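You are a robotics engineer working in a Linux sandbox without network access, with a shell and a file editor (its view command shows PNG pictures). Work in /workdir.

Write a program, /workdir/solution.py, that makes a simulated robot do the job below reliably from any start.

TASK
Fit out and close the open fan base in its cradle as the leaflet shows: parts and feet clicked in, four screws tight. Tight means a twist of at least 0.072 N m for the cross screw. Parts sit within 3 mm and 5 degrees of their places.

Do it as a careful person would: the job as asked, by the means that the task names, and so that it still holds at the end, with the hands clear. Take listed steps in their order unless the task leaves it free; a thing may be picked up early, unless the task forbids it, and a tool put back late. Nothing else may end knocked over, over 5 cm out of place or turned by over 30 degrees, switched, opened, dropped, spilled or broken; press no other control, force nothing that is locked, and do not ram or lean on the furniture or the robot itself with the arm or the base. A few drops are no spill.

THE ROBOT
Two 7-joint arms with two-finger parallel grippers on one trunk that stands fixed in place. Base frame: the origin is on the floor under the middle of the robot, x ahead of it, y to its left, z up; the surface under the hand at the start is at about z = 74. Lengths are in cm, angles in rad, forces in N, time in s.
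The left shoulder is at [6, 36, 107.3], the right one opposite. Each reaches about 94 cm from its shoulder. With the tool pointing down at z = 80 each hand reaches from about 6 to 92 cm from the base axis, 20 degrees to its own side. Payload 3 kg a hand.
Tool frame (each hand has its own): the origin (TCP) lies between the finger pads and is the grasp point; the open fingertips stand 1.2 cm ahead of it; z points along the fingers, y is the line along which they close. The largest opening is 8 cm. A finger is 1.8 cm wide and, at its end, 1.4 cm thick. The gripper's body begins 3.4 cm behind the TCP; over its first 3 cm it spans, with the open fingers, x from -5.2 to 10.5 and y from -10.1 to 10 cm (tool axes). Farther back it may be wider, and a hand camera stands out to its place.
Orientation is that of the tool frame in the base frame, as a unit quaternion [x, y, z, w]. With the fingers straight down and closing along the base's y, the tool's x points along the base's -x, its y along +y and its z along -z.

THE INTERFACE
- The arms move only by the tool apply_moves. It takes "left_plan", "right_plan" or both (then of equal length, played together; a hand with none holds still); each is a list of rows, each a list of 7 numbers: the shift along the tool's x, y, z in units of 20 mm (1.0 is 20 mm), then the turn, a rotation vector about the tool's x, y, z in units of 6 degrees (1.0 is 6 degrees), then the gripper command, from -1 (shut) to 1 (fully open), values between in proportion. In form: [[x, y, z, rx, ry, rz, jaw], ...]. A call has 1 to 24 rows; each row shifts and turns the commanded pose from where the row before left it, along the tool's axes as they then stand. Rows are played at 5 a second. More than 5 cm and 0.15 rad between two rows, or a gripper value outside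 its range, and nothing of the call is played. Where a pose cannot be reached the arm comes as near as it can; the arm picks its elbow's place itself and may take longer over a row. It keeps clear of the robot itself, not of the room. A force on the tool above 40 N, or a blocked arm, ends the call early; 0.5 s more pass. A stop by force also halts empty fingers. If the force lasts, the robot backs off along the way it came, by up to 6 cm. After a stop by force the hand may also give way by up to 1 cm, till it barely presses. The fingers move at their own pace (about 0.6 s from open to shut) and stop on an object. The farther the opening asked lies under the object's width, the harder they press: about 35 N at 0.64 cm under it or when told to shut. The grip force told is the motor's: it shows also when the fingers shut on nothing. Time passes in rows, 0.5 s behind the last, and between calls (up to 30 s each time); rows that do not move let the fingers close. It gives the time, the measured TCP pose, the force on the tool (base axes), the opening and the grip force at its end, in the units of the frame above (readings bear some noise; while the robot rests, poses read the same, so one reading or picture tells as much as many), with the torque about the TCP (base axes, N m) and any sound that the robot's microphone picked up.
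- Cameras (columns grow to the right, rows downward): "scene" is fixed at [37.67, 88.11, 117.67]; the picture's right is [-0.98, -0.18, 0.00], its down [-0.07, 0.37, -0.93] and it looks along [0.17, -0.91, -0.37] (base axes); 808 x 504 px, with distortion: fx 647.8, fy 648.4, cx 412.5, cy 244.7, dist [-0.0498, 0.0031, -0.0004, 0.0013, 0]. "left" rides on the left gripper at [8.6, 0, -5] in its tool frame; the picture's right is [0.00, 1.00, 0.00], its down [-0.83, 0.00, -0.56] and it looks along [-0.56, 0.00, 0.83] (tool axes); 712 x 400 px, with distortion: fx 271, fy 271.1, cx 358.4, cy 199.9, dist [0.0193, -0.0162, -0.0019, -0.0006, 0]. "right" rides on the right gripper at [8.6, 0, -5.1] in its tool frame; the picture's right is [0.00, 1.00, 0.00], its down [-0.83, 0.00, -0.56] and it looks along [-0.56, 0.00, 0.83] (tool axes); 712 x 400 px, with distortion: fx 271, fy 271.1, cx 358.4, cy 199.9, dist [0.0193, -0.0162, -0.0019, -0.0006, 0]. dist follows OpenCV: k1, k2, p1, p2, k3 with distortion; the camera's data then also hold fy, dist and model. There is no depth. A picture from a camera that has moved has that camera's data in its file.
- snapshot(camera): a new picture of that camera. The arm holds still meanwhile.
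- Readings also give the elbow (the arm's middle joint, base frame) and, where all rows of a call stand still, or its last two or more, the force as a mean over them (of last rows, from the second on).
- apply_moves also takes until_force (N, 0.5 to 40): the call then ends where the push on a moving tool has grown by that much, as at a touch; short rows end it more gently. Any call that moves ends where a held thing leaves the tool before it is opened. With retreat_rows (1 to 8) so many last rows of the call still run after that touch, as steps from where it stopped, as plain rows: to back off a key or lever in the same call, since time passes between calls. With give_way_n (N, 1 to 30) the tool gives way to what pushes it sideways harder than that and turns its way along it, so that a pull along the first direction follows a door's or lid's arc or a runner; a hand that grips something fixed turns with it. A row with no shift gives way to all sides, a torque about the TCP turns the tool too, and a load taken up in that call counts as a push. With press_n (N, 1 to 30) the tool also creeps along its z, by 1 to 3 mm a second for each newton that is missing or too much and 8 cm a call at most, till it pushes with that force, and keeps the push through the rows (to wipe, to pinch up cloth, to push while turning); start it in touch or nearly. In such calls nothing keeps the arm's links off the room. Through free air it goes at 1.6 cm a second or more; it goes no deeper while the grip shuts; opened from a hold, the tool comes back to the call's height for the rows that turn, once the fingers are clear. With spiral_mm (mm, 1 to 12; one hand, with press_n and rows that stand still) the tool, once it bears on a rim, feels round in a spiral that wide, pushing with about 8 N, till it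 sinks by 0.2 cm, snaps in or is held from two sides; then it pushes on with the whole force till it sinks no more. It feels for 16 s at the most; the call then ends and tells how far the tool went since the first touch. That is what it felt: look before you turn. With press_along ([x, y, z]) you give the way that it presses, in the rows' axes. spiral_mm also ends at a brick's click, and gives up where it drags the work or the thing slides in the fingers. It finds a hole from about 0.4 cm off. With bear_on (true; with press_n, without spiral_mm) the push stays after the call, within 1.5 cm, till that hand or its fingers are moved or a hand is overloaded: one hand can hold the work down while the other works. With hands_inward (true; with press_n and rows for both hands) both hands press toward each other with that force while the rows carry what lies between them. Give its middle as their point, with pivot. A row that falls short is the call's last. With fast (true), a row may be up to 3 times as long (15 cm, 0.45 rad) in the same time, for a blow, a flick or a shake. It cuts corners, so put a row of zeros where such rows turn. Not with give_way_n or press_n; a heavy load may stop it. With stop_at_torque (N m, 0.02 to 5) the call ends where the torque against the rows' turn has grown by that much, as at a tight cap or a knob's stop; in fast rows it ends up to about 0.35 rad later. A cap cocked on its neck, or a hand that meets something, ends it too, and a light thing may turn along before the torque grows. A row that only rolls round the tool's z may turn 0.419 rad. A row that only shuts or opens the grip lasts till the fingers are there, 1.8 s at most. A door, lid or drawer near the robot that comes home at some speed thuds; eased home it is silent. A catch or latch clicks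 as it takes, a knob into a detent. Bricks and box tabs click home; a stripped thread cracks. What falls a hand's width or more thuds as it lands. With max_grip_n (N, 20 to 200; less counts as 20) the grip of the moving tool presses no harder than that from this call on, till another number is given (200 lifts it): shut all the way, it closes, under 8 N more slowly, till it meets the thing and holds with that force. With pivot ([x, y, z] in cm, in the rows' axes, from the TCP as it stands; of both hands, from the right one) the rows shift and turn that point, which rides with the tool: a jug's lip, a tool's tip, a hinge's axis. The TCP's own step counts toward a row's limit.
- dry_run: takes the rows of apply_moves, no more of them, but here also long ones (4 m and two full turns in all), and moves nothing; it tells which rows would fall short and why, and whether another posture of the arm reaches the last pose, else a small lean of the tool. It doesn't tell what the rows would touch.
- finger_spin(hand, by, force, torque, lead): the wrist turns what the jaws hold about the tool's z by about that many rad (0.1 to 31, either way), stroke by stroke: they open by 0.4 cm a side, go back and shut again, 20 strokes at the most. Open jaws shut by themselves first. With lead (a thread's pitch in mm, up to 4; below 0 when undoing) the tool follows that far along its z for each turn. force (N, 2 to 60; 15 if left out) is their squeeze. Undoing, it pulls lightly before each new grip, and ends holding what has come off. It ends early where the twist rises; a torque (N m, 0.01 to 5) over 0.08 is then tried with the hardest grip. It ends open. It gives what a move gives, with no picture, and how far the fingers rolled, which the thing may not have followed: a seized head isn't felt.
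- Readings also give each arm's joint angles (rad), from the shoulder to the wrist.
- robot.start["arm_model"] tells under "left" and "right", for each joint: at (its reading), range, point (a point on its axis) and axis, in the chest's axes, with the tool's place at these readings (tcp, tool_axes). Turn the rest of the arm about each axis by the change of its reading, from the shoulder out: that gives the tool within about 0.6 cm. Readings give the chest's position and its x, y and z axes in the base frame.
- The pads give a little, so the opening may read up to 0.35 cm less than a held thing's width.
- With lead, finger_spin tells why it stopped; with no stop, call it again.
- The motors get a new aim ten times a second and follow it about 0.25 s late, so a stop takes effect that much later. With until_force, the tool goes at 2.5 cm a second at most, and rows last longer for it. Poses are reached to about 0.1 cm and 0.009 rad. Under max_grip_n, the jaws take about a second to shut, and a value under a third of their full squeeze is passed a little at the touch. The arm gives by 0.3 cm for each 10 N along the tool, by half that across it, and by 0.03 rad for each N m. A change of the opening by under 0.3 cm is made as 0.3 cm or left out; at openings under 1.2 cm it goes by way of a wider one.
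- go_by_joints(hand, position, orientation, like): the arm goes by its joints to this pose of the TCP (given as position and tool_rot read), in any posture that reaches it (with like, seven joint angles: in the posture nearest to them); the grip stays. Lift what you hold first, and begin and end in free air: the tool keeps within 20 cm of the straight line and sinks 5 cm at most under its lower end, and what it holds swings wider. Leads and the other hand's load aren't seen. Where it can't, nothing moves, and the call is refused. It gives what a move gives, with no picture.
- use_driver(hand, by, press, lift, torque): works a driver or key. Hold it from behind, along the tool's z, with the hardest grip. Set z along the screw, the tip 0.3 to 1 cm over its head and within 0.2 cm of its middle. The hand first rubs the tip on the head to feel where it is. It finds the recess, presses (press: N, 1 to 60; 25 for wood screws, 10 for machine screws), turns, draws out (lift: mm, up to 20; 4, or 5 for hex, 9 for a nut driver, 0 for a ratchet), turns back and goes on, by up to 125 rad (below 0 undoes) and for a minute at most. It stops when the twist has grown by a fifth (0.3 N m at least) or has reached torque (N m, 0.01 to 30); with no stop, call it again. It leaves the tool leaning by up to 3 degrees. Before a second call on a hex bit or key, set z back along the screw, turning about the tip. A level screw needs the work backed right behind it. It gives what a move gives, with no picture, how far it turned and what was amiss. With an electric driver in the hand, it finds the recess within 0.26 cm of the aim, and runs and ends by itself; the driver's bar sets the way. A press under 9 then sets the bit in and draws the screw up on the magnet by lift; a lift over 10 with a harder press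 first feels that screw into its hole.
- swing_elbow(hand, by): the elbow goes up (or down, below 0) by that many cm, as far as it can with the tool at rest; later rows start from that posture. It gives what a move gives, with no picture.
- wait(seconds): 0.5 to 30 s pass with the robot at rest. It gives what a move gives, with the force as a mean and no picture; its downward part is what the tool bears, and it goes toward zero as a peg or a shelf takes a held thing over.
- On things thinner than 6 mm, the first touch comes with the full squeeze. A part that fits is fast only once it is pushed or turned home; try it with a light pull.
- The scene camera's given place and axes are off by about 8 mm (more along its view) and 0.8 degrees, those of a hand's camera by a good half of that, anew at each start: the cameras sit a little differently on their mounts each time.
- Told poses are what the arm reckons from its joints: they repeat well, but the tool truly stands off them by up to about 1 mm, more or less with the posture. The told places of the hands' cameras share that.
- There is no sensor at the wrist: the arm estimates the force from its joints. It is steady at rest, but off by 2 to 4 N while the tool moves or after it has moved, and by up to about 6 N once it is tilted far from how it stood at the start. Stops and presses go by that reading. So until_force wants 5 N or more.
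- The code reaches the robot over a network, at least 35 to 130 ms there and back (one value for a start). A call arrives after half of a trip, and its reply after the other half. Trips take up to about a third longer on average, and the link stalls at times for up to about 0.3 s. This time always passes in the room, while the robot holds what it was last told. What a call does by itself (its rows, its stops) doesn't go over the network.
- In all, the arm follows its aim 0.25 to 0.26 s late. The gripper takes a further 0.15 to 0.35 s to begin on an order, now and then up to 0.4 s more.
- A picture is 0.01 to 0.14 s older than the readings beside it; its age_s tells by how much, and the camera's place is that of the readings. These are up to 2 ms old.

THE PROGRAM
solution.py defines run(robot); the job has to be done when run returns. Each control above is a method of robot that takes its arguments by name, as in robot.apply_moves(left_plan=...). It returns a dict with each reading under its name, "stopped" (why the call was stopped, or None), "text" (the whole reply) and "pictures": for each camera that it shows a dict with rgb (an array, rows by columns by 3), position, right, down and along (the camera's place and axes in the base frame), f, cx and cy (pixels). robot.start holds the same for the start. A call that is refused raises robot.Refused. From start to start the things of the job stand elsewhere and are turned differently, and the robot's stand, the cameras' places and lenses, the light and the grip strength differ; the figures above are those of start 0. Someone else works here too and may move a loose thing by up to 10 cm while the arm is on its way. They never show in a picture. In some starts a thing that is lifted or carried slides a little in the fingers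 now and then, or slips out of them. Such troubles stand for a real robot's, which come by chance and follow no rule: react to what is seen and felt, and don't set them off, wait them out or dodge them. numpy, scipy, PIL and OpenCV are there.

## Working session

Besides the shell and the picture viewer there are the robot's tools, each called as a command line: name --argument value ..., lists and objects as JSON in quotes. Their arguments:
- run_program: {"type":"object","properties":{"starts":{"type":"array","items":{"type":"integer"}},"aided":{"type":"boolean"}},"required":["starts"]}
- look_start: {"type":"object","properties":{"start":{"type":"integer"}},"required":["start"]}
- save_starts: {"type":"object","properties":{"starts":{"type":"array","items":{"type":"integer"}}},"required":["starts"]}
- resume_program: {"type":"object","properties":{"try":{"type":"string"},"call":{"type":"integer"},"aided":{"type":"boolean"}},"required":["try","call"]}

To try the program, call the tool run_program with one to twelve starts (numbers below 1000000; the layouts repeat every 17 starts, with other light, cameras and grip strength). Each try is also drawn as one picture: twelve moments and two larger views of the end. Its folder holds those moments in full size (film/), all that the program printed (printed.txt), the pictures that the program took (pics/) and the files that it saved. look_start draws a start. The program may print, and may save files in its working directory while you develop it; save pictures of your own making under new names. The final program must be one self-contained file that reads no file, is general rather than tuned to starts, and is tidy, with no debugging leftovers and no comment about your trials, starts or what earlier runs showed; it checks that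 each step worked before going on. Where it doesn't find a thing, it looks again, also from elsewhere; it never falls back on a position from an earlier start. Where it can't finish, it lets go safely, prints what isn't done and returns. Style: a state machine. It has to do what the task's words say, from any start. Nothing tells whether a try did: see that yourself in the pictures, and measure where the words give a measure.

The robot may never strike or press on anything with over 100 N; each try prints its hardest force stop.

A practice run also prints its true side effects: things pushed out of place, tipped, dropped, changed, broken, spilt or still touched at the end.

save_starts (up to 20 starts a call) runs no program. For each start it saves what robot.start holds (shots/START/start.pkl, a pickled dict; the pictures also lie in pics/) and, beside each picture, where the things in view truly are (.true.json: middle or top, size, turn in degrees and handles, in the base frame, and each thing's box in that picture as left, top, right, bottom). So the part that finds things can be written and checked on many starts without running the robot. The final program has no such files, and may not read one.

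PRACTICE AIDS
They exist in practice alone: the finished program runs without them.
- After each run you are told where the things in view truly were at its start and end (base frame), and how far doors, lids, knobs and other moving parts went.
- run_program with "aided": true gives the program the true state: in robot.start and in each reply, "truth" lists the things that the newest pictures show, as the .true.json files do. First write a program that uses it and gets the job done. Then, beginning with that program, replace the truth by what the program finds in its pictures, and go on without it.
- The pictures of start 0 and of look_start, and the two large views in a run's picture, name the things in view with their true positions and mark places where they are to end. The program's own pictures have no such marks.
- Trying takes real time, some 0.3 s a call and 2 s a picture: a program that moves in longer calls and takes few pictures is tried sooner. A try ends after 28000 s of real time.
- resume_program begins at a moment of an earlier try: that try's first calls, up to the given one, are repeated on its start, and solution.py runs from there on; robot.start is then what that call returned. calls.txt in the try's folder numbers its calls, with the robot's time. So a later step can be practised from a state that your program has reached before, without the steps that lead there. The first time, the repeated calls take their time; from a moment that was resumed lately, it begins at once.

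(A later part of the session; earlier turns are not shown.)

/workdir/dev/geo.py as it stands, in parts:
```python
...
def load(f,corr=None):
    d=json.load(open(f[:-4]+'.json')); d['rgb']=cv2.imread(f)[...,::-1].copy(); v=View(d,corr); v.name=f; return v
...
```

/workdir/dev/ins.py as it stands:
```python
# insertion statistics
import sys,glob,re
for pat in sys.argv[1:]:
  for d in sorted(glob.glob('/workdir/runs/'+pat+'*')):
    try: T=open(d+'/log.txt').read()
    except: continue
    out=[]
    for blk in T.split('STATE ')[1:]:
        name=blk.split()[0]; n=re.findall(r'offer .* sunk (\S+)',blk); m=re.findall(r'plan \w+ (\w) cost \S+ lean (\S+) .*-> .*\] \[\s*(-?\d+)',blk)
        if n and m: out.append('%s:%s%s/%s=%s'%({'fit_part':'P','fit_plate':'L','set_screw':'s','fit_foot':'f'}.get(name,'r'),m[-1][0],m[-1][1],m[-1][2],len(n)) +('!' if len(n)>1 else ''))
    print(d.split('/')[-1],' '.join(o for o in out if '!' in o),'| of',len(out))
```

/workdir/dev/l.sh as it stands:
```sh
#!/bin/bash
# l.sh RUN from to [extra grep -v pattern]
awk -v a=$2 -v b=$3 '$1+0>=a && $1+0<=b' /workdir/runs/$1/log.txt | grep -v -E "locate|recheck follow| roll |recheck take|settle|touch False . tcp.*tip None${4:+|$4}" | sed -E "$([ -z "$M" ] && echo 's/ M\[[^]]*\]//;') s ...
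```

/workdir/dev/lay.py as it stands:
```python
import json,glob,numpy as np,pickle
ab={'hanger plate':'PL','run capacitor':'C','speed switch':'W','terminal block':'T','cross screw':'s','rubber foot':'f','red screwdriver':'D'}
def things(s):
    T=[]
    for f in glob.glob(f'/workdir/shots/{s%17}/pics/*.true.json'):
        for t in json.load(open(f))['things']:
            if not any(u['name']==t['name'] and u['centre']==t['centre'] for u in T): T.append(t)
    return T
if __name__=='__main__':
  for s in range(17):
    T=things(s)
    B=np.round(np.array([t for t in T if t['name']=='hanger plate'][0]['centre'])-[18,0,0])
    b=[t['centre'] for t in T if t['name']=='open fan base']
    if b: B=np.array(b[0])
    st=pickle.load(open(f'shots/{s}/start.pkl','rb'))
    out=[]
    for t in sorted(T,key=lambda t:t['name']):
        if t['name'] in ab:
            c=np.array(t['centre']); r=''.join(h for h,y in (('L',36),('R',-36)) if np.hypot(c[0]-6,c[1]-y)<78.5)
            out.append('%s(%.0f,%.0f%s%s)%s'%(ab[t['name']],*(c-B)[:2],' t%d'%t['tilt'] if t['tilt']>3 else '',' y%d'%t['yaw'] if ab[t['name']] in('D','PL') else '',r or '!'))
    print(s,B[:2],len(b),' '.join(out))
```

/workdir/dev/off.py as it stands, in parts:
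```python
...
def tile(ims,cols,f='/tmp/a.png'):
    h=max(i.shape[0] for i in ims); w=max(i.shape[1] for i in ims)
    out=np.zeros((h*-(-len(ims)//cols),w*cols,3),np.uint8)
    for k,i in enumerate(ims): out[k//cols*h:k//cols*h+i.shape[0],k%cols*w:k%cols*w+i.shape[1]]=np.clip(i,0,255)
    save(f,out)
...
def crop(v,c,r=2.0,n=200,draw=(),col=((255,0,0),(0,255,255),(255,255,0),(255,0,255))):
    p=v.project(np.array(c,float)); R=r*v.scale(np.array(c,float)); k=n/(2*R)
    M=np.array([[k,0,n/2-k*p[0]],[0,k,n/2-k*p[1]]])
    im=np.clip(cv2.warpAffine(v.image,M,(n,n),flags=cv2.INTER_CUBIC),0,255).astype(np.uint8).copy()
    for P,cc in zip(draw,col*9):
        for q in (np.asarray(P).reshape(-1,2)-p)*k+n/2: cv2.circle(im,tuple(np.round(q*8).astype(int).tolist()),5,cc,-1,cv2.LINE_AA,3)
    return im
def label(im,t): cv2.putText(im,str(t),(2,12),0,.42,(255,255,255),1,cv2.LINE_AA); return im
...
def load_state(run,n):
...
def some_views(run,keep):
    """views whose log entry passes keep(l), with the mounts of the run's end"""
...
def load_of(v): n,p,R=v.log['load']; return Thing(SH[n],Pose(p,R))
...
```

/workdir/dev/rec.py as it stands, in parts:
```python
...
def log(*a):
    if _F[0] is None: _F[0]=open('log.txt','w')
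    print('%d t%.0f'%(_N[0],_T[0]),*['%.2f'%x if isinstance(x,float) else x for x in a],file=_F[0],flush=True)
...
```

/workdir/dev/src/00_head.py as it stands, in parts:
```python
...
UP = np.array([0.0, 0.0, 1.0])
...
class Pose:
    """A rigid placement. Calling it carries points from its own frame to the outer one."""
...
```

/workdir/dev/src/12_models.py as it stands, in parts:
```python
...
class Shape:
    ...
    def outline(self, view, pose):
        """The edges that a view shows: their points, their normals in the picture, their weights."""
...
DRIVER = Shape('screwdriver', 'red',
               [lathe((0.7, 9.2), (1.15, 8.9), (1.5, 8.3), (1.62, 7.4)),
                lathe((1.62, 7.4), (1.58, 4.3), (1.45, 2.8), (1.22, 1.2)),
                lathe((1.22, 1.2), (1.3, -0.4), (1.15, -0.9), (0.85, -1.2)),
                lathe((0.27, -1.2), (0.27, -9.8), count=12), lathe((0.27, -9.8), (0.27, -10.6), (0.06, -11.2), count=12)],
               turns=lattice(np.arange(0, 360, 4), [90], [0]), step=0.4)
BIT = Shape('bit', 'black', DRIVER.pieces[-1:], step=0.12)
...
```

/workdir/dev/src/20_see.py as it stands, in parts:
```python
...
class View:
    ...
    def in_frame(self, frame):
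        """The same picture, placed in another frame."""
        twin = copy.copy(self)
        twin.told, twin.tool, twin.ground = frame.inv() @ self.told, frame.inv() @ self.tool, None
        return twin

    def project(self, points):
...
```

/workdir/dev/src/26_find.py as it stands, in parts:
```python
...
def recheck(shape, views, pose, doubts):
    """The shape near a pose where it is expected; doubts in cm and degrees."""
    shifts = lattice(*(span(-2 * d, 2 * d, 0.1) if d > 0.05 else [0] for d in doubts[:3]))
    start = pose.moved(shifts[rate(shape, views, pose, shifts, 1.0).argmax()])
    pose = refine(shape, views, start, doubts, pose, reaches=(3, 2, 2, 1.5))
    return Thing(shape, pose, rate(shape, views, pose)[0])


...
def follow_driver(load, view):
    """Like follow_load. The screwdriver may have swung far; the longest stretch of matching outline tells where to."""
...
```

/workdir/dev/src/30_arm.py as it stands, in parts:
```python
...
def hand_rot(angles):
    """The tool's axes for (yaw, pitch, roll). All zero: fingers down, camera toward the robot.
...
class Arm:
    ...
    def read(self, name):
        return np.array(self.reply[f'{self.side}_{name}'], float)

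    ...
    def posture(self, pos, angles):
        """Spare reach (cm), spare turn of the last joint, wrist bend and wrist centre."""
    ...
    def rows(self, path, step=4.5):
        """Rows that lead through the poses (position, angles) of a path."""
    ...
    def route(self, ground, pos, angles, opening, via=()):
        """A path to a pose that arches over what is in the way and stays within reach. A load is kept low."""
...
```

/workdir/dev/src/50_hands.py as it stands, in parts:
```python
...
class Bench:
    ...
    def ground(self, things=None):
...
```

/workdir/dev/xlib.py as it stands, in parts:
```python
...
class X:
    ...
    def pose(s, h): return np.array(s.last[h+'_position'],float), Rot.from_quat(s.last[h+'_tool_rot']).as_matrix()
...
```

```bash
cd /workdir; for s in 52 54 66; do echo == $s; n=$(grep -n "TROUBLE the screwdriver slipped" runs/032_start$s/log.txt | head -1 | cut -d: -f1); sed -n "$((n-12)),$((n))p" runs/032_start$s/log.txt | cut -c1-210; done
```

```text
== 52
653 t1074   press None r tcp [ 56.89 -18.22  97.73] tip [ 56.7  -18.27  80.29] F[-1.6 -2.   8.7] M[-0.05  0.01  0.14] w3.17
654 t1075   press None r tcp [ 56.98 -18.19  97.72] tip [ 56.7  -18.25  80.28] F[-2.1 -1.7  8.4] M[-0.17  0.03  0.25] w3.17
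655 t1076   press None r tcp [ 56.92 -18.25  97.74] tip [ 56.71 -18.25  80.3 ] F[-1.9 -1.4  6.8] M[-0.17 -0.02  0.32] w3.17
656 t1077   press None r tcp [ 57.   -18.24  97.72] tip [ 56.73 -18.26  80.28] F[-2.4 -1.  10.3] M[-0.43  0.17  0.45] w3.17
657 t1078   press None r tcp [ 56.96 -18.22  97.72] tip [ 56.75 -18.23  80.28] F[-1.2 -0.3  4.7] M[-0.3  -0.09  0.04] w3.17
658 t1079 STATE return_driver cpu 59
658 t1079  swivel (array([ 54.57, -24.84,  74.  ]), np.float64(90.17816724178438)) to []
660 t1081   driver 660 0.70 lean -0.6 -> -1.7 pads [0.05 0.1  5.88] roll -0.3
662 t1088   touch True r tcp [ 54.73 -24.82  91.83] tip [ 54.62 -24.87  74.45] F[-0.5  0.   1. ] M[-0.1  -0.12 -0.06] w3.17
668 t1099   driver 668 0.73 lean -83.0 -> -83.0 pads [0.05 0.1  5.88] roll -0.3
668 t1099 STATE return_driver cpu 61
669 t1105   ! [] stopped in row 24 (right hand): the held thing left the tool; the commanded pose is now the measured one
669 t1105 TROUBLE the screwdriver slipped from the fingers ['r tcp [ 54.68 -40.83  80.68] tip [ 70.76 -36.89  76.31] F[-0.8 -0.5  0.3] M[-0.23 -0.33  0.14] w1.30']
== 54
866 t1379 STATE take_driver cpu 98
872 t1386   locate [868, 870, 872] 0.72
872 t1386  inspect screwdriver True [ 65.54 -29.54  75.34] r[-59.6  -0.5  86.6] tilt 87
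874 t1391   recheck take [874] screwdriver 0.84 d [-0.08 -0.04  0.  ] [ 65.46 -29.58  75.34] r[-59.6  -0.5  86.5]
878 t1394   settle [ 60.02 -32.79  78.48] err [-0.03 -0.04 -0.04] [30.3 -3.4 -0.5]
879 t1398   touch False r tcp [ 60.14 -32.81  76.  ] tip None F[-1.9  0.3  3. ] M[-0.01 -0.23 -0.09] w4.39
881 t1402  took screwdriver 2.96 [-6.25 -0.    0.28] z[90.  0.]
881 t1402 STATE tighten cpu 100
881 t1402  swivel (array([ 54.54, -25.27,  74.  ]), np.float64(90.02373266421401)) to []
884 t1408   driver 884 0.48 lean -90.0 -> -90.0 pads [-0.   -0.02  6.25] roll 0.0
886 t1416   touch True r tcp [ 54.6  -25.01  91.86] tip [ 54.69 -25.38  74.41] F[-3.7  2.2  4.9] M[ 0.14 -0.12  0.16] w2.96
889 t1423   ! [] stopped in row 5 (right hand): the held thing left the tool; the commanded pose is now the measured one
889 t1423 TROUBLE the screwdriver slipped from the fingers ['r tcp [ 54.59 -23.97  92.25] tip [ 54.54 -20.21  75.21] F[-1.8  1.1  4.4] M[ 0.31 -0.11  0.02] w0.00']
== 66
640 t1042   roll r tcp [ 56.78 -13.3   81.26] tip None F[-0.2 -0.8  0.6] M[-0.04 -0.04  0.01] w0.73
645 t1051   touch True r tcp [ 56.75 -13.25  81.45] tip None F[-0.1  0.9  0.5] M[ 0.16 -0.19  0.09] w0.00
646 t1052 STATE take_driver cpu 55
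652 t1059   locate [648, 650, 652] 0.74
652 t1059  inspect screwdriver True [ 62.13 -34.88  75.33] r[-102.8   -1.2   86.6] tilt 87
654 t1063   recheck take [654] screwdriver 0.83 d [-0.08  0.03  0.  ] [ 62.05 -34.85  75.34] r[-102.9   -1.2   86.6]
658 t1066   settle [ 55.97 -33.52  78.54] err [ 0.01 -0.09  0.03] [-13.1  -6.4  -1.2]
659 t1070   touch False r tcp [ 56.07 -33.54  75.96] tip None F[-0.1  1.3 -0.3] M[-0.03 -0.05  0.04] w4.39
661 t1073  took screwdriver 3.25 [-6.15  0.   -0.07] z[93.  0.]
661 t1073 STATE tighten cpu 56
661 t1073  swivel (array([ 54.58, -19.86,  74.  ]), np.float64(-89.93920288665603)) to []
662 t1074   ! [] stopped in row 5 (right hand): the held thing left the tool; the commanded pose is now the measured one
662 t1074 TROUBLE the screwdriver slipped from the fingers ['r tcp [ 55.76 -30.97  79.26] tip [ 70.97 -38.95  76.81] F[-1.2  0.4 -0.3] M[ 0.08 -0.19 -0.13] w0.00']
```

```bash
cd /workdir; cat dev/p.py; dev/l.sh 032_start52 669 800 "settle\|elbow" | cut -c1-200 | head -40; ls runs/032_start52/film
```

```text
# p.py RUN cols scale n...   (call numbers of snapshots) -> /tmp/a.png
import sys,glob,os,pickle,cv2,numpy as np
d=glob.glob('/workdir/runs/'+sys.argv[1])[0]; cols=int(sys.argv[2]); k=float(sys.argv[3])
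L=pickle.load(open(d+'/views.pkl','rb'))
fs=[f for f in sorted(glob.glob(d+'/pics/*.png'),key=lambda f:int(os.path.basename(f).split('_')[0])) if not os.path.basename(f).startswith('000') and 'scene' not in f]
F={l['n']:f for l,f in zip(L,fs)}; ims=[]
for a in sys.argv[4:]:
    n,_,b=a.partition(':'); im=cv2.imread(F[int(n)])
    if b=='c': b='256,130,456,330'
    if b: x0,y0,x1,y1=map(int,b.split(',')); im=im[y0:y1,x0:x1]
    im=cv2.resize(im,None,fx=k,fy=k,interpolation=cv2.INTER_CUBIC if k>1 else cv2.INTER_AREA); cv2.putText(im,n,(3,14),0,.5,(0,255,255),1,cv2.LINE_AA); ims.append(im)
h=max(i.shape[0] for i in ims); w=max(i.shape[1] for i in ims); out=np.zeros((h*-(-len(ims)//cols),w*cols,3),np.uint8)
for j,i in enumerate(ims): out[j//cols*h:j//cols*h+i.shape[0],j%cols*w:j%cols*w+i.shape[1]]=i
cv2.imwrite('/tmp/a.png',out)
669 ! [] stopped in row 24 (right hand): the held thing left the tool; the commanded pose is now the measured one
669 TROUBLE the screwdriver slipped from the fingers ['r tcp [54.68 -40.83 80.68] tip [70.76 -36.89 76.31] F[-0.8 -0.5 0.3] w1.30']
671 STATE search cpu 61
683 found screwdriver 1 [(0.42, [57.8, -34.4, 75.7])]
695 inspect screwdriver False [57.77 -34.45 75.68] r[-13.8 -0.7 91.7] tilt 92
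695 TROUBLE not found: screwdriver ['r tcp [54.19 -22.5 87.23] tip None F[0.5 -1.1 0.1] w7.97']
696 STATE search cpu 73
723 elbow [-3.01, -26.79, 137.28]
735 found screwdriver 1 [(0.26, [56.0, -43.0, 75.7])]
738 elbow [-9.5, 45.39, 134.51]
744 inspect screwdriver False [56.01 -42.99 75.67] r[168.6 -0.3 88.2] tilt 88
744 TROUBLE not found: screwdriver ['r tcp [52.6 -31.13 87.2] tip None F[-0.8 0.2 -0.5] w7.97']
745 STATE search cpu 84
772 elbow [-9.4, -45.49, 134.5]
784 found screwdriver 1 []
784 TROUBLE not found: screwdriver ['l tcp [58.68 -11.39 85.35] tip None F[-1.4 -1.9 0.] w7.94']
785 STATE fit_foot cpu 91
788 elbow [-4.99, 31.29, 137.68]
794 inspect foot True [43.89 -27. 75.14] r[-0.3 0. 0.] tilt 0
794 plan fill_hole r cost 3.5 lean -6 spin 0 pick [43.58 -27. 76.13] [-0. -6. -0.] open 2.8 hold [-0.42 0. 0.95] -> [59.2 -0.5 79.2] [0. -6. 0.] tilt 0
00_0s.png
01_52s.png
02_118s.png
03_164s.png
04_262s.png
05_406s.png
06_624s.png
07_814s.png
08_1008s.png
09_1179s.png
10_1462s.png
11_1744s.png
```

View /workdir/runs/032_start52/film.png

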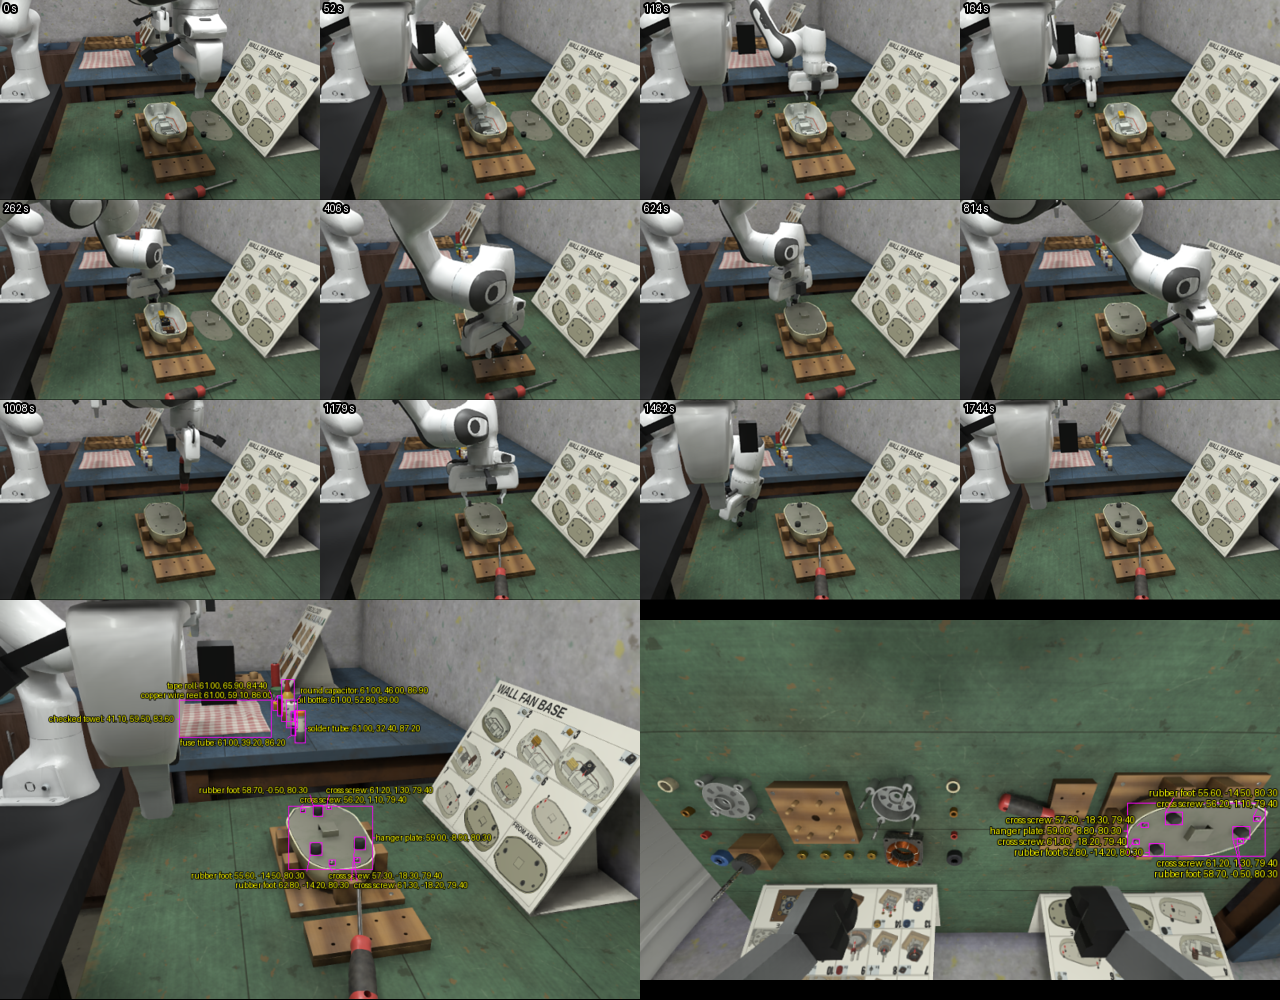

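```bash
cd /workdir; dev/l.sh 032_start54 889 960 "settle\|elbow" | cut -c1-200 | head -12; python dev/p.py 032_start54 3 0.6 868 874 884 893 905 907
```

```text
889 ! [] stopped in row 5 (right hand): the held thing left the tool; the commanded pose is now the measured one
889 TROUBLE the screwdriver slipped from the fingers ['r tcp [54.59 -23.97 92.25] tip [54.54 -20.21 75.21] F[-1.8 1.1 4.4] w0.00']
891 STATE search cpu 101
904 found screwdriver 1 [(0.65, [60.2, -34.9, 75.6])]
910 inspect screwdriver True [60.16 -34.74 75.56] r[21.5 0.9 89.3] tilt 89
910 STATE take_driver cpu 105
916 inspect screwdriver True [60.2 -34.76 75.54] r[21.4 1.1 89.3] tilt 89
916 TROUBLE no hand can take the screwdriver ['r tcp [59.77 -22.32 87.18] tip None F[1. -0.5 1.] w7.99']
917 STATE take_driver cpu 107
923 inspect screwdriver True [60.18 -34.75 75.56] r[21.5 0.8 89.1] tilt 89
923 TROUBLE no hand can take the screwdriver ['r tcp [59.78 -22.35 87.15] tip None F[-0.1 0.2 1.3] w7.99']
924 STATE take_driver cpu 109Traceback (most recent call last):
  File "/workdir/dev/p.py", line 8, in <module>
    n,_,b=a.partition(':'); im=cv2.imread(F[int(n)])
                                          ~^^^^^^^^
KeyError: 905
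```

View /tmp/a.png

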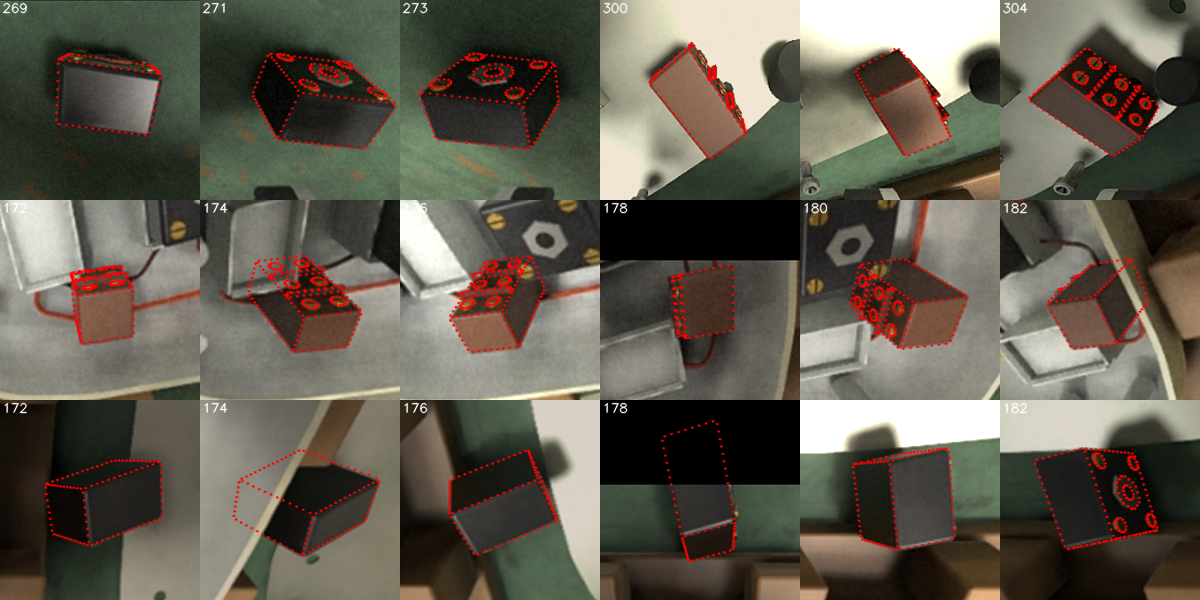

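```bash
cd /workdir; sed -i 's/im=cv2.imread(F\[int(n)\])/n=str(min(F,key=lambda k:abs(k-int(n)))); im=cv2.imread(F[int(n)])/' dev/p.py; python dev/p.py 032_start54 3 0.55 874 884 910; cp /tmp/a.png /tmp/b.png; python dev/p.py 032_start52 3 0.55 660 668 677; python -c "
import cv2,numpy as np
cv2.imwrite('/tmp/a.png',np.vstack([cv2.imread('/tmp/b.png'),cv2.imread('/tmp/a.png')]))"; grep -h "took screwdriver" runs/0{28,29,30,31,32}_*/log.txt | awk '{printf "%s ", $5}'; echo; for s in 52 60 62 66 67; do echo $s; grep "  driver" runs/032_start$s/log.txt | cut -d' ' -f6- ; done
```

```text
3.28 3.25 3.27 3.25 3.25 3.27 3.28 3.27 3.33 3.28 3.30 3.26 3.25 3.34 3.26 3.26 2.96 3.27 3.33 3.25 3.23 3.26 
52
572 0.78 lean -93.0 -> -93.0 pads [-0.   -0.02  6.22] roll 0.0
581 0.72 lean -0.0 -> -1.0 pads [ 0.05 -0.03  6.01] roll 0.2
584 0.71 lean -1.0 -> -1.3 pads [0.05 0.01 5.96] roll 0.2
596 0.72 lean -1.3 -> -1.1 pads [0.04 0.01 5.97] roll 0.2
619 0.71 lean -1.1 -> -0.6 pads [ 0.06 -0.05  5.99] roll 0.2
639 0.70 lean -0.6 -> -0.6 pads [0.07 0.01 5.94] roll 0.2
660 0.70 lean -0.6 -> -1.7 pads [0.05 0.1  5.88] roll -0.3
668 0.73 lean -83.0 -> -83.0 pads [0.05 0.1  5.88] roll -0.3
60
652 0.78 lean -90.0 -> -90.0 pads [ 0.   -0.13  6.25] roll -0.0
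660 0.81 lean 0.0 -> -0.8 pads [ 0.01 -0.1   5.95] roll 0.1
663 0.80 lean -0.8 -> -0.7 pads [ 0.03 -0.14  5.97] roll 0.2
684 0.84 lean -0.7 -> -1.7 pads [ 0.03 -0.1   5.94] roll -0.0
702 0.81 lean -1.7 -> -1.6 pads [ 0.03 -0.12  5.96] roll -0.1
728 0.84 lean -1.6 -> -1.7 pads [ 0.02 -0.12  5.94] roll -0.3
743 0.81 lean -1.7 -> -2.4 pads [ 0.05 -0.03  5.86] roll -0.3
752 0.73 lean -80.0 -> -80.0 pads [ 0.05 -0.03  5.86] roll -0.3
62
609 0.77 lean -72.0 -> -72.0 pads [0.13 0.47 6.23] roll 0.0
617 0.75 lean -0.0 -> -0.8 pads [0.13 0.32 6.31] roll 0.5
619 0.71 lean -0.8 -> -1.6 pads [0.15 0.43 6.2 ] roll 0.5
645 0.81 lean -1.6 -> -0.4 pads [0.15 0.38 6.25] roll 0.7
652 0.69 lean -62.0 -> -62.0 pads [0.15 0.38 6.25] roll 0.7
655 0.76 lean -62.0 -> -62.0 pads [0.15 0.38 6.25] roll 0.7
662 0.79 lean -0.0 -> -1.6 pads [0.14 0.34 6.32] roll -0.1
664 0.75 lean -1.6 -> -1.6 pads [0.12 0.33 6.32] roll -0.2
686 0.70 lean -1.6 -> -1.2 pads [0.16 0.39 6.26] roll -0.1
709 0.74 lean -1.2 -> -0.4 pads [0.17 0.4  6.25] roll -0.0
752 0.83 lean -0.4 -> 0.1 pads [0.16 0.38 6.28] roll 0.1
759 0.67 lean -62.0 -> -62.0 pads [0.16 0.38 6.28] roll 0.1
762 0.66 lean -62.0 -> -62.0 pads [0.16 0.38 6.28] roll 0.1
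769 0.80 lean -0.0 -> -1.4 pads [0.14 0.36 6.32] roll -0.1
771 0.75 lean -1.4 -> -1.4 pads [0.13 0.36 6.32] roll -0.2
790 0.83 lean -1.4 -> -0.8 pads [0.16 0.39 6.29] roll -0.1
797 0.72 lean -62.0 -> -62.0 pads [0.16 0.39 6.29] roll -0.1
66
697 0.80 lean -93.0 -> -93.0 pads [-0.   -0.05  6.33] roll -0.0
707 0.80 lean -0.0 -> -0.8 pads [ 0.02 -0.25  5.81] roll 0.2
710 0.81 lean -0.8 -> -0.9 pads [ 0.03 -0.25  5.8 ] roll 0.2
734 0.83 lean -0.9 -> -0.7 pads [ 0.03 -0.33  5.85] roll 0.2
759 0.82 lean -0.7 -> -0.7 pads [ 0.03 -0.29  5.83] roll 0.1
782 0.82 lean -0.7 -> -1.0 pads [ 0.02 -0.23  5.79] roll 0.1
806 0.77 lean -1.0 -> -2.5 pads [ 0.02 -0.06  5.64] roll -0.0
814 0.75 lean -83.0 -> -83.0 pads [ 0.02 -0.06  5.64] roll -0.0
67
560 0.73 lean -90.0 -> -90.0 pads [-0.   -0.09  6.27] roll -0.0
569 0.70 lean 0.0 -> -1.8 pads [ 0.   -0.03  6.01] roll 0.0
572 0.76 lean -1.8 -> -1.1 pads [ 0.01 -0.07  6.  ] roll 0.1
595 0.77 lean -1.1 -> -1.7 pads [-0.    0.01  5.92] roll -0.0
626 0.74 lean -1.7 -> -1.3 pads [ 0.   -0.02  5.96] roll -0.1
650 0.76 lean -1.3 -> -1.3 pads [-0.    0.03  5.91] roll -0.2
678 0.67 lean -1.3 -> -1.3 pads [0.   0.13 5.83] roll -0.6
686 0.78 lean -80.0 -> -80.0 pads [0.   0.13 5.83] roll -0.6
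```

View /tmp/a.png

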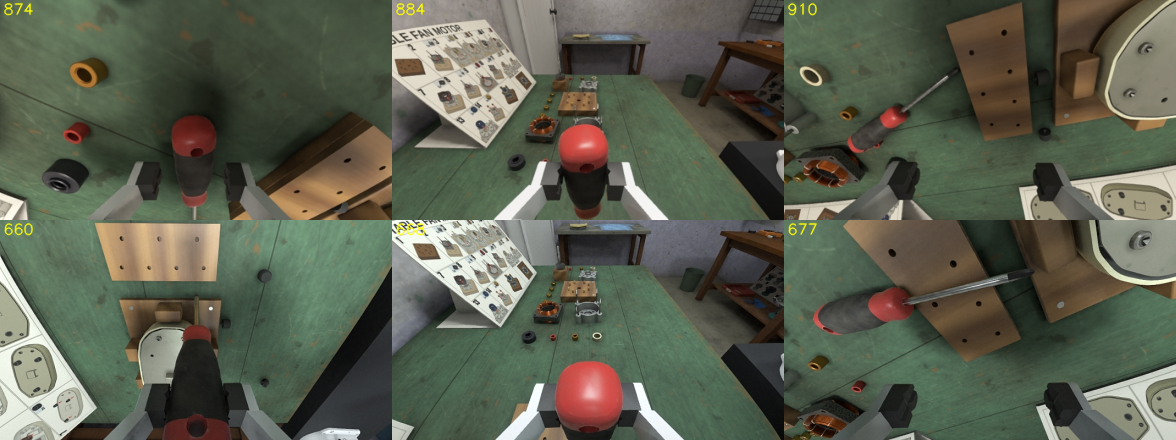

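```bash
cd /workdir/dev; grep -n "^66[6-9]\|^67[01]" ../runs/032_start52/calls.txt | cut -c1-200; cat > /tmp/t.py <<'EOF'
import sys; sys.path.insert(0,'/workdir/dev')
from off import *
J=load_state('032_start52',668); a=J.arms[1]; L=pickle.load(open('/workdir/runs/032_start52/views.pkl','rb')); a.reply=[l for l in L if l['n']==668][0]['reply']
p=J.driver_pick; g=J.ground(); path=a.route(g,p.pos+1.5*UP,p.angles,0.0); print(p.pos,p.angles,len(a.rows(path)))
for i,(q,an) in enumerate(path):
    T=Pose(q,hand_rot(an)); print(len(a.rows(path[:i+1])),q.round(1),an.round(),'tip',T(a.load.pose(DRIVER.tip)).round(1),np.round(a.posture(q,an)[:3]))
print([(t.shape.name,t.pose.p) for t in J.things])
EOF
python /tmp/t.py
```

```text
666:666 1097.5 s apply_moves
667:667 1098.6 s apply_moves
668:668 1098.7 s snapshot
669:669 1105.2 s apply_moves
670:670 1106.5 s apply_moves
671:671 1107.3 s apply_moves
[ 54.74 -41.06  76.  ] [13.04 -6.52  0.02] 25
1 [ 54.7 -25.7  94.8] [ 90. -83.   0.] tip [ 54.6 -26.1  77.7] [ 18. 152. 104.]
4 [ 54.7 -26.7  95.5] [ 85. -63.   0.] tip [ 55.1 -21.2  79.3] [ 19. 155.  90.]
7 [ 54.7 -27.7  95.5] [ 80. -45.   0.] tip [ 56.4 -17.6  81.8] [ 22. 158.  77.]
10 [ 54.7 -28.7  95.5] [ 75. -29.   0.] tip [ 58.2 -15.6  85.1] [ 23. 162.  65.]
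12 [ 54.7 -29.8  91.7] [ 70. -15.   0.] tip [ 60.1 -15.   85. ] [ 20. 162.  49.]
14 [ 54.7 -30.8  88.2] [64. -3.  0.] tip [ 61.8 -15.6  84.9] [ 17. 154.  34.]
15 [ 54.7 -31.8  85.1] [59. -0.  0.] tip [ 63.3 -17.2  82.6] [ 16. 155.  27.]
16 [ 54.7 -32.8  84.2] [54. -0.  0.] tip [ 64.5 -19.   81.7] [ 16. 159.  26.]
17 [ 54.7 -33.9  84.2] [49. -0.  0.] tip [ 65.7 -21.   81.7] [ 16. 162.  26.]
18 [ 54.7 -34.9  80.6] [44. -0.  0.] tip [ 66.8 -23.1  78.1] [ 16. 162.  21.]
19 [ 54.7 -35.9  82. ] [39. -2.  0.] tip [ 67.8 -25.3  79.1] [ 17. 156.  25.]
20 [ 54.7 -37.   82.8] [34. -6.  0.] tip [ 68.4 -27.7  78.4] [ 18. 147.  32.]
21 [ 54.7 -38.   83. ] [28. -9.  0.] tip [ 69.  -30.1  77.8] [ 19. 142.  36.]
22 [ 54.7 -39.   83. ] [ 23. -10.   0.] tip [ 69.6 -32.5  77.5] [ 20. 139.  38.]
23 [ 54.7 -40.   83. ] [18. -9.  0.] tip [ 70.2 -34.8  77.8] [ 19. 136.  37.]
24 [ 54.7 -41.1  80.9] [13. -7.  0.] tip [ 70.8 -37.2  76.5] [ 19. 134.  31.]
25 [ 54.7 -41.1  77.5] [13. -7.  0.] tip [ 70.8 -37.2  73.1] [ 19. 134.  27.]
[('foot', array([ 43.98, -27.07,  75.11])), ('foot', array([ 48.88, -18.21,  74.84])), ('foot', array([36.89, -0.37, 74.96]))]
```

```bash
cd /workdir; dev/l.sh 032_start62 617 800 "settle\|elbow\|press\|  driver\|base" | cut -c1-170 | head -40; cat dev/tw.py; cd dev; python tw.py 032_start62 032_start66 | cut -c1-260; python ins.py 032
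```

```text
617 STATE tighten cpu 64
619 recheck tighten [619] bit 0.36 d [0.52 0.01 0.] [0.8 -0.01 6.51] r[-104. 0.9 -178.6]
619 base [619] 2 [64. 11.14] -2.2
619 recheck find_head [619] screw head 0.60 d [-0.09 -0.02 -0.] [61.8 21.33 79.42] r[-2.2 -0. -0.]
624 touch True l tcp [62.41 22. 98.53] tip [61.78 21.33 80.84] F[0.4 -0.8 -1.] w3.27
625 press None l tcp [62.56 21.83 98.35] tip [61.81 21.37 80.66] F[-1.7 0.8 12.6] w3.27
626 press None l tcp [62.59 21.89 98.35] tip [61.88 21.36 80.66] F[0.3 -1. 7.3] w3.27
627 press None l tcp [62.58 21.72 98.36] tip [61.9 21.35 80.66] F[1.6 0.6 5.4] w3.27
628 press None l tcp [62.71 21.71 98.35] tip [61.9 21.34 80.66] F[-0.2 -1. 7.8] w3.27
629 press None l tcp [62.75 21.54 98.35] tip [61.93 21.31 80.66] F[-0.4 -0.2 6.9] w3.27
630 press None l tcp [62.72 21.48 98.35] tip [61.95 21.32 80.66] F[-0.2 -0.4 10.2] w3.27
631 press None l tcp [62.85 21.45 98.33] tip [61.96 21.32 80.64] F[-1.5 -1.8 7.1] w3.27
632 press None l tcp [62.9 21.29 98.24] tip [61.96 21.27 80.55] F[-1.3 -1. 4.8] w3.27
633 press None l tcp [62.72 21.26 98.27] tip [61.95 21.3 80.57] F[0.4 -2.9 4.9] w3.27
634 press None l tcp [62.75 21.07 98.27] tip [61.99 21.28 80.58] F[0.3 -0.5 9.4] w3.27
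635 press None l tcp [62.74 20.98 98.28] tip [61.93 21.3 80.59] F[-1.3 -1.1 9.9] w3.27
636 press None l tcp [62.69 21.02 98.28] tip [61.9 21.26 80.59] F[-2.1 -1.5 7.9] w3.27
637 press None l tcp [62.65 20.92 98.26] tip [61.9 21.3 80.57] F[-1.9 -1.6 5.7] w3.27
638 press None l tcp [62.63 20.92 98.26] tip [61.92 21.28 80.57] F[-1.6 -0.7 9.3] w3.27
639 press None l tcp [62.56 20.65 98.28] tip [61.91 21.25 80.59] F[1.5 -1.4 5.9] w3.27
640 press None l tcp [62.49 20.68 98.26] tip [61.92 21.24 80.57] F[0.1 -2.2 6.9] w3.27
641 press None l tcp [62.46 20.67 98.26] tip [61.92 21.25 80.57] F[-1.4 -2.4 10.5] w3.27
642 press None l tcp [62.47 20.64 98.26] tip [61.93 21.26 80.57] F[1. -2.1 4.9] w3.27
643 STATE return_driver cpu 65
643 swivel (array([54.98, -9.97, 74.]), np.float64(-179.97301259831858)) to []
647 touch True l tcp [54.68 -10.15 92.38] tip [55.11 -9.95 74.63] F[0. 0.8 1.1] w3.27
652 STATE tighten cpu 67
652 swivel (array([58.96, 26.53, 74.]), np.float64(-89.97301259831858)) to []
657 touch True l tcp [59.18 25.92 92.18] tip [59.01 26.54 74.59] F[-1.5 1.9 2.6] w3.25
662 STATE tighten cpu 68
664 recheck tighten [664] bit 0.32 d [0.4 -0. 0.] [0.58 0.06 6.63] r[-104. 0.2 -178.4]
664 base [664] 2 [64.01 11.21] -2.3
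664 recheck find_head [664] screw head 0.66 d [-0.02 -0.02 -0.] [65.61 1.71 79.42] r[-2.3 -0. 0.]
668 touch True l tcp [66.16 2.06 98.42] tip [65.49 1.58 80.61] F[-0.3 0. 0.7] w3.27
669 press None l tcp [66.26 2.01 98.4] tip [65.59 1.62 80.59] F[-2.1 2.4 6.1] w3.27
670 press None l tcp [66.41 2.01 98.4] tip [65.62 1.65 80.59] F[-3. -1.7 9.5] w3.27
671 press None l tcp [66.37 1.77 98.31] tip [65.64 1.62 80.5] F[-1. 1. 3.8] w3.27
672 press None l tcp [66.5 1.81 98.3] tip [65.7 1.67 80.49] F[0.4 1.8 9.1] w3.27
673 press None l tcp [66.37 1.67 98.28] tip [65.71 1.67 80.47] F[0. -0.9 8.5] w3.27
674 press None l tcp [66.49 1.62 98.29] tip [65.69 1.67 80.48] F[-1.5 0.1 11.2] w3.27
import sys,re
for r in sys.argv[1:]:
    on=False; out=[]
    for l in open(f'/workdir/runs/{r}/log.txt'):
        if 'STATE' in l:
            if out and len(out)>3: print(' '.join(out))
            on='tighten' in l; out=[r[-7:]+':'+l.split()[0]] if on else []
        elif on:
            m=re.search(r'(touch|press).* tip \[([^\]]*)\] F\[([^\]]*)\] M\[([^\]]*)\]',l)
            if m:
                z=float(m[2].split()[2]); 
                if z>78: out.append(('T' if m[1]=='touch' else '')+'%d/%d'%(round((z-80)*100),round(100*float(m[4].split()[2]))))
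            if 'TROUBLE' in l: out.append('TROUBLE')
start62:617 T84/-6 66/6 66/-2 66/-20 66/-2 66/-13 66/-8 64/-9 55/-11 57/-11 58/5 59/3 59/11 57/10 57/21 59/26 57/22 57/41 57/-4
start62:662 T61/-4 59/0 59/-8 50/-12 49/-4 47/8 48/14 48/11 47/17 48/22 47/20 47/20 49/15 49/35 49/55 49/-4
start62:684 T64/-9 64/-5 61/-22 63/-9 63/-8 62/-14 52/-9 52/-15 51/3 53/13 51/15 51/6 52/21 54/34 52/33 54/-25
start62:707 T85/-4 84/-2 82/-10 83/-23 84/-10 82/-15 85/-3 85/-9 84/-7 84/-5 84/-4 85/-9 85/-19 85/-6 84/-17 84/-8 83/-2 85/-13 83/-1 83/-7 85/-10 83/-4 83/-12 81/0 81/6 61/-10 61/-7 62/-8 62/-9 62/-16 65/-14 63/-6 57/-4 53/5 54/-34 TROUBLE
start62:769 T61/2 58/-10 51/-4 51/-2 53/7 51/14 51/12 51/20 49/22 49/36 50/-6
start66:707 T26/18 25/-6 24/8 25/-2 27/-12 25/-12 27/13 27/12 25/-18 24/11 16/11 15/9 18/20 17/26 17/16 18/39 18/4
start66:732 T22/2 21/1 22/13 24/-1 22/9 21/-7 22/1 20/-10 20/8 23/-6 23/-3 22/-20 13/-4 12/2 12/23 12/30 12/22 10/-3
start66:757 T23/3 22/5 20/9 24/3 23/12 23/4 24/-1 22/-5 24/5 12/6 12/16 12/10 11/25 16/26 16/48 14/4
start66:780 T27/2 26/0 24/14 27/6 28/3 28/3 28/17 27/0 18/-3 18/0 17/28 17/27 18/13 17/20 17/26 20/38 20/15
032_start52 f:l3/15=10! | of 14
032_start54 r:l0/-180=2! s:l0/30=10! s:l0/-210=3! s:r30/180=2! s:r0/135=2! | of 12
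032_start60 f:r0/165=2! | of 14
032_start62 f:r3/15=2! f:l6/-180=2! | of 13
032_start66 r:r0/180=2! L:l-3/-180=2! s:l0/30=2! s:r0/-30=4! f:r9/150=2! | of 14
032_start67  | of 12
```

```bash
cd /workdir
grep -h "bit 0" runs/032_*/log.txt | awk '{printf "%s %s %s%s| ", $5,$7,$9,$10}'; echo; cat > dev/t38.py <<'EOF'
import sys,re; sys.path.insert(0,'/workdir/dev')
from off import *
ims=[]
for run in sys.argv[1:]:
    ns=[int(m) for m in re.findall(r'tighten \[(\d+)\] bit',open(f'/workdir/runs/{run}/log.txt').read())]
    for n,v in some_views(run,lambda l:l['n'] in ns).items():
        L=follow_driver(load_of(v),v); w=v.in_frame(v.tool); b=recheck(BIT,[w],L.pose,(0.35,0.1,0.01,0.01,0.01,0.01))
        c=L.pose([0,0,-9.5]); ims+=[label(crop(w,c,2,150),'%s:%d'%(run[9:],n)),label(crop(w,c,2,150,[w.project(DRIVER.outline(w,L.pose)[0]),w.project(BIT.outline(w,b.pose)[0])[::2]]),'%.2f %.2f'%(b.score,(b.pose.p-L.pose.p)[0]))]
tile(ims,8)
EOF
cd dev; ulimit -v 3000000; timeout 400 python t38.py 032_start62 032_start66 032_start52 032_start60
```

```text
[584] 0.41 [0.1| [596] 0.39 [0.050.| [619] 0.38 [0.| [639] 0.46 [-0.0.01| [663] 0.41 [0.03| [684] 0.39 [0.110.01| [702] 0.39 [0.080.| [728] 0.38 [0.120.01| [619] 0.36 [0.520.01| [664] 0.32 [0.4| [686] 0.36 [0.470.| [709] 0.36 [0.490.02| [771] 0.32 [0.410.| [710] 0.43 [0.09| [734] 0.37 [0.02| [759] 0.40 [0.02| [782] 0.42 [0.03| [572] 0.42 [0.07| [595] 0.32 [0.25| [626] 0.39 [0.24| [650] 0.39 [0.29| 
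```

View /tmp/a.png

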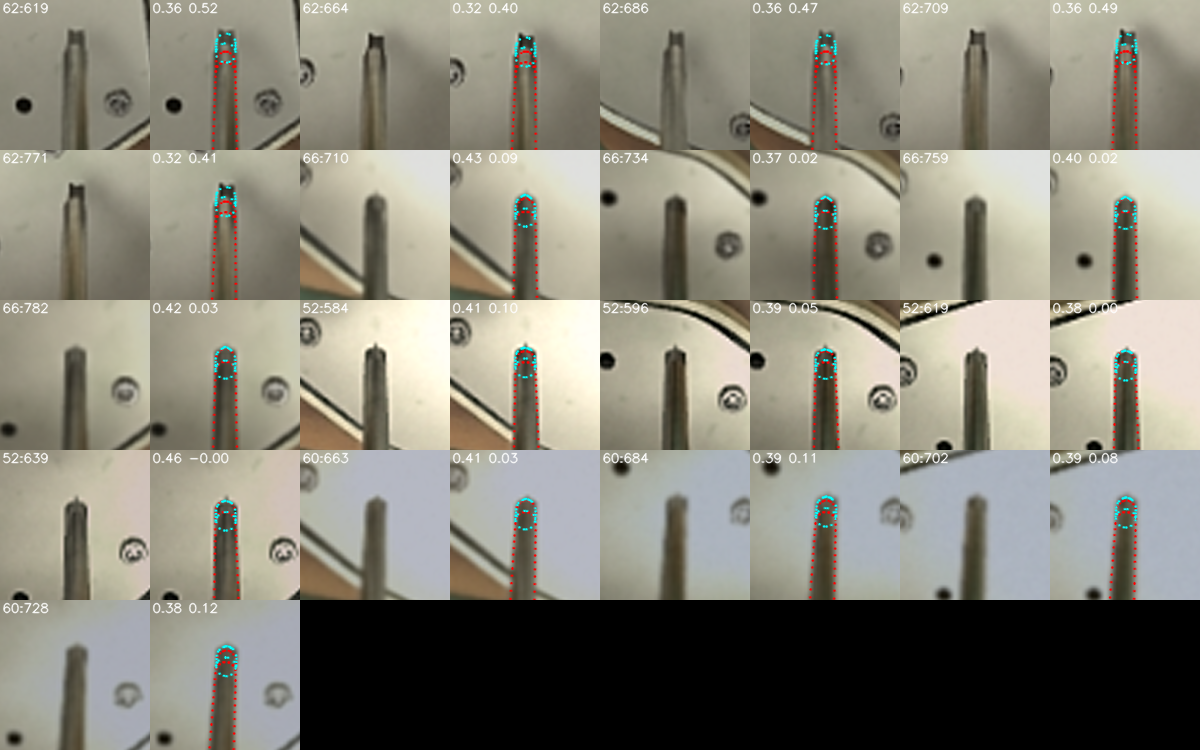

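```bash
cd /workdir; for s in 52 54; do n=$(grep "TROUBLE.*did not go into" runs/032_start$s/log.txt | head -1 | cut -d' ' -f1); m=$(awk -v n=$n '$3=="STATE" && $1<n {m=$1} END{print m}' runs/032_start$s/log.txt); echo == $s $m $n; dev/l.sh 032_start$s $m $n "settle\|elbow\|recheck" | cut -c1-175 | head -17;  dev/l.sh 032_start$s $m $n | grep offer | awk '{printf "%s ", $NF}'; echo; done
```

```text
== 52 868 998
868 STATE fit_foot cpu 104
874 inspect foot True [37.07 -0.66 75.06] r[87.6 -0.6 35.7] tilt 36
874 plan fill_hole l cost 4.4 lean 3 spin 270 pick [37.59 -0.69 75.85] [-2. -33. 1.] open 2.8 hold [0.01 -0. 0.95] -> [62.7 -14.3 79.2] [15. 3. 0.] tilt 0
884 took foot 1.61 [0.08 -0. 1.09] z[-3. 0.]
886 touch True l tcp [61.01 -16.14 81.8] tip [60.98 -16.15 79.56] F[-1.8 -1.7 0.3] w1.61
888 load 0.39 [0.07 -0. 0.9] z[-3. 0.] -> [0.03 0.07 0.9] z[-3. 0.1] 
890 base [890] 1 [59.25 -8.72] 0.7
890 spot 890 eye [0. 0. 0.]
892 touch True l tcp [62.89 -14.26 81.8] tip [62.88 -14.2 79.75] F[-1.5 -2.1 0.] w1.68
892 offer [62.92 -14.17 79.75] sunk -0.00
895 touch True l tcp [60.61 -13.26 81.81] tip [60.61 -13.18 79.76] F[-1.3 -1.5 1.2] w1.68
897 load 0.41 [0.03 0.07 0.91] z[-3. 0.1] -> [0.02 0.05 0.91] z[-3. 0.2] 
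899 base [899] 1 [59.25 -8.72] 0.7
899 spot 899 eye [0. -0. 0.]
904 touch True l tcp [62.89 -14.21 81.83] tip [62.91 -14.17 79.77] F[-1.7 -1.8 0.5] w1.68
904 offer [62.92 -14.17 79.75] sunk -0.02
907 touch True l tcp [60.55 -13.22 81.8] tip [60.56 -13.16 79.74] F[-1.5 -1.8 0.5] w1.68
-0.00 -0.02 -0.03 -0.01 -0.01 0.02 0.01 0.01 0.01 -0.01 
== 54 325 460
325 STATE set_screw cpu 40
331 inspect screw True [53.57 -18.38 76.03] r[-1.4 0. 0.] tilt 0
331 plan fill_hole l cost 2.6 lean 0 spin 30 pick [53.57 -18.38 77.4] [29. -0. 0.] open 2.0 hold [0. 0. 1.38] -> [56.8 11. 79.1] [30. 0. 0.] tilt 0
340 took screw 0.78 [-0.01 0. 1.28] z[0. 0.]
342 touch True l tcp [55.66 8.72 81.98] tip [55.68 8.72 79.9] F[0.4 1.5 0.3] w0.78
344 load 0.44 [-0.01 0. 1.43] z[0. 0.] -> [-0.14 0.06 1.43] z[-2.4 -4.4] 
346 base [346] 1 [59.28 0.95] -1.0
346 spot 346 eye None
351 touch True l tcp [56.82 11.03 81.81] tip [57.03 11.1 79.59] F[0.4 1.1 2.2] w0.78
351 offer [56.96 11.11 79.75] sunk 0.16
354 touch True l tcp [55.76 8.7 81.96] tip [55.95 8.75 79.73] F[-0.4 0.5 1.1] w0.78
356 load 0.55 [-0.14 0.06 1.42] z[-2.4 -4.4] -> [-0.12 0.07 1.42] z[-2.4 -5.] 
358 base [358] 1 [59.28 0.96] -0.9
358 spot 358 eye None
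363 touch True l tcp [56.75 11.12 81.8] tip [56.93 11.17 79.59] F[0. 1.4 0.7] w0.78
363 offer [56.94 11.12 79.75] sunk 0.16
366 touch True l tcp [55.83 8.7 81.95] tip [56.01 8.75 79.74] F[-0.3 -0.5 1.5] w0.75
0.16 0.16 0.14 0.02 0.17 0.02 0.04 -0.00 0.03 -0.02 
```

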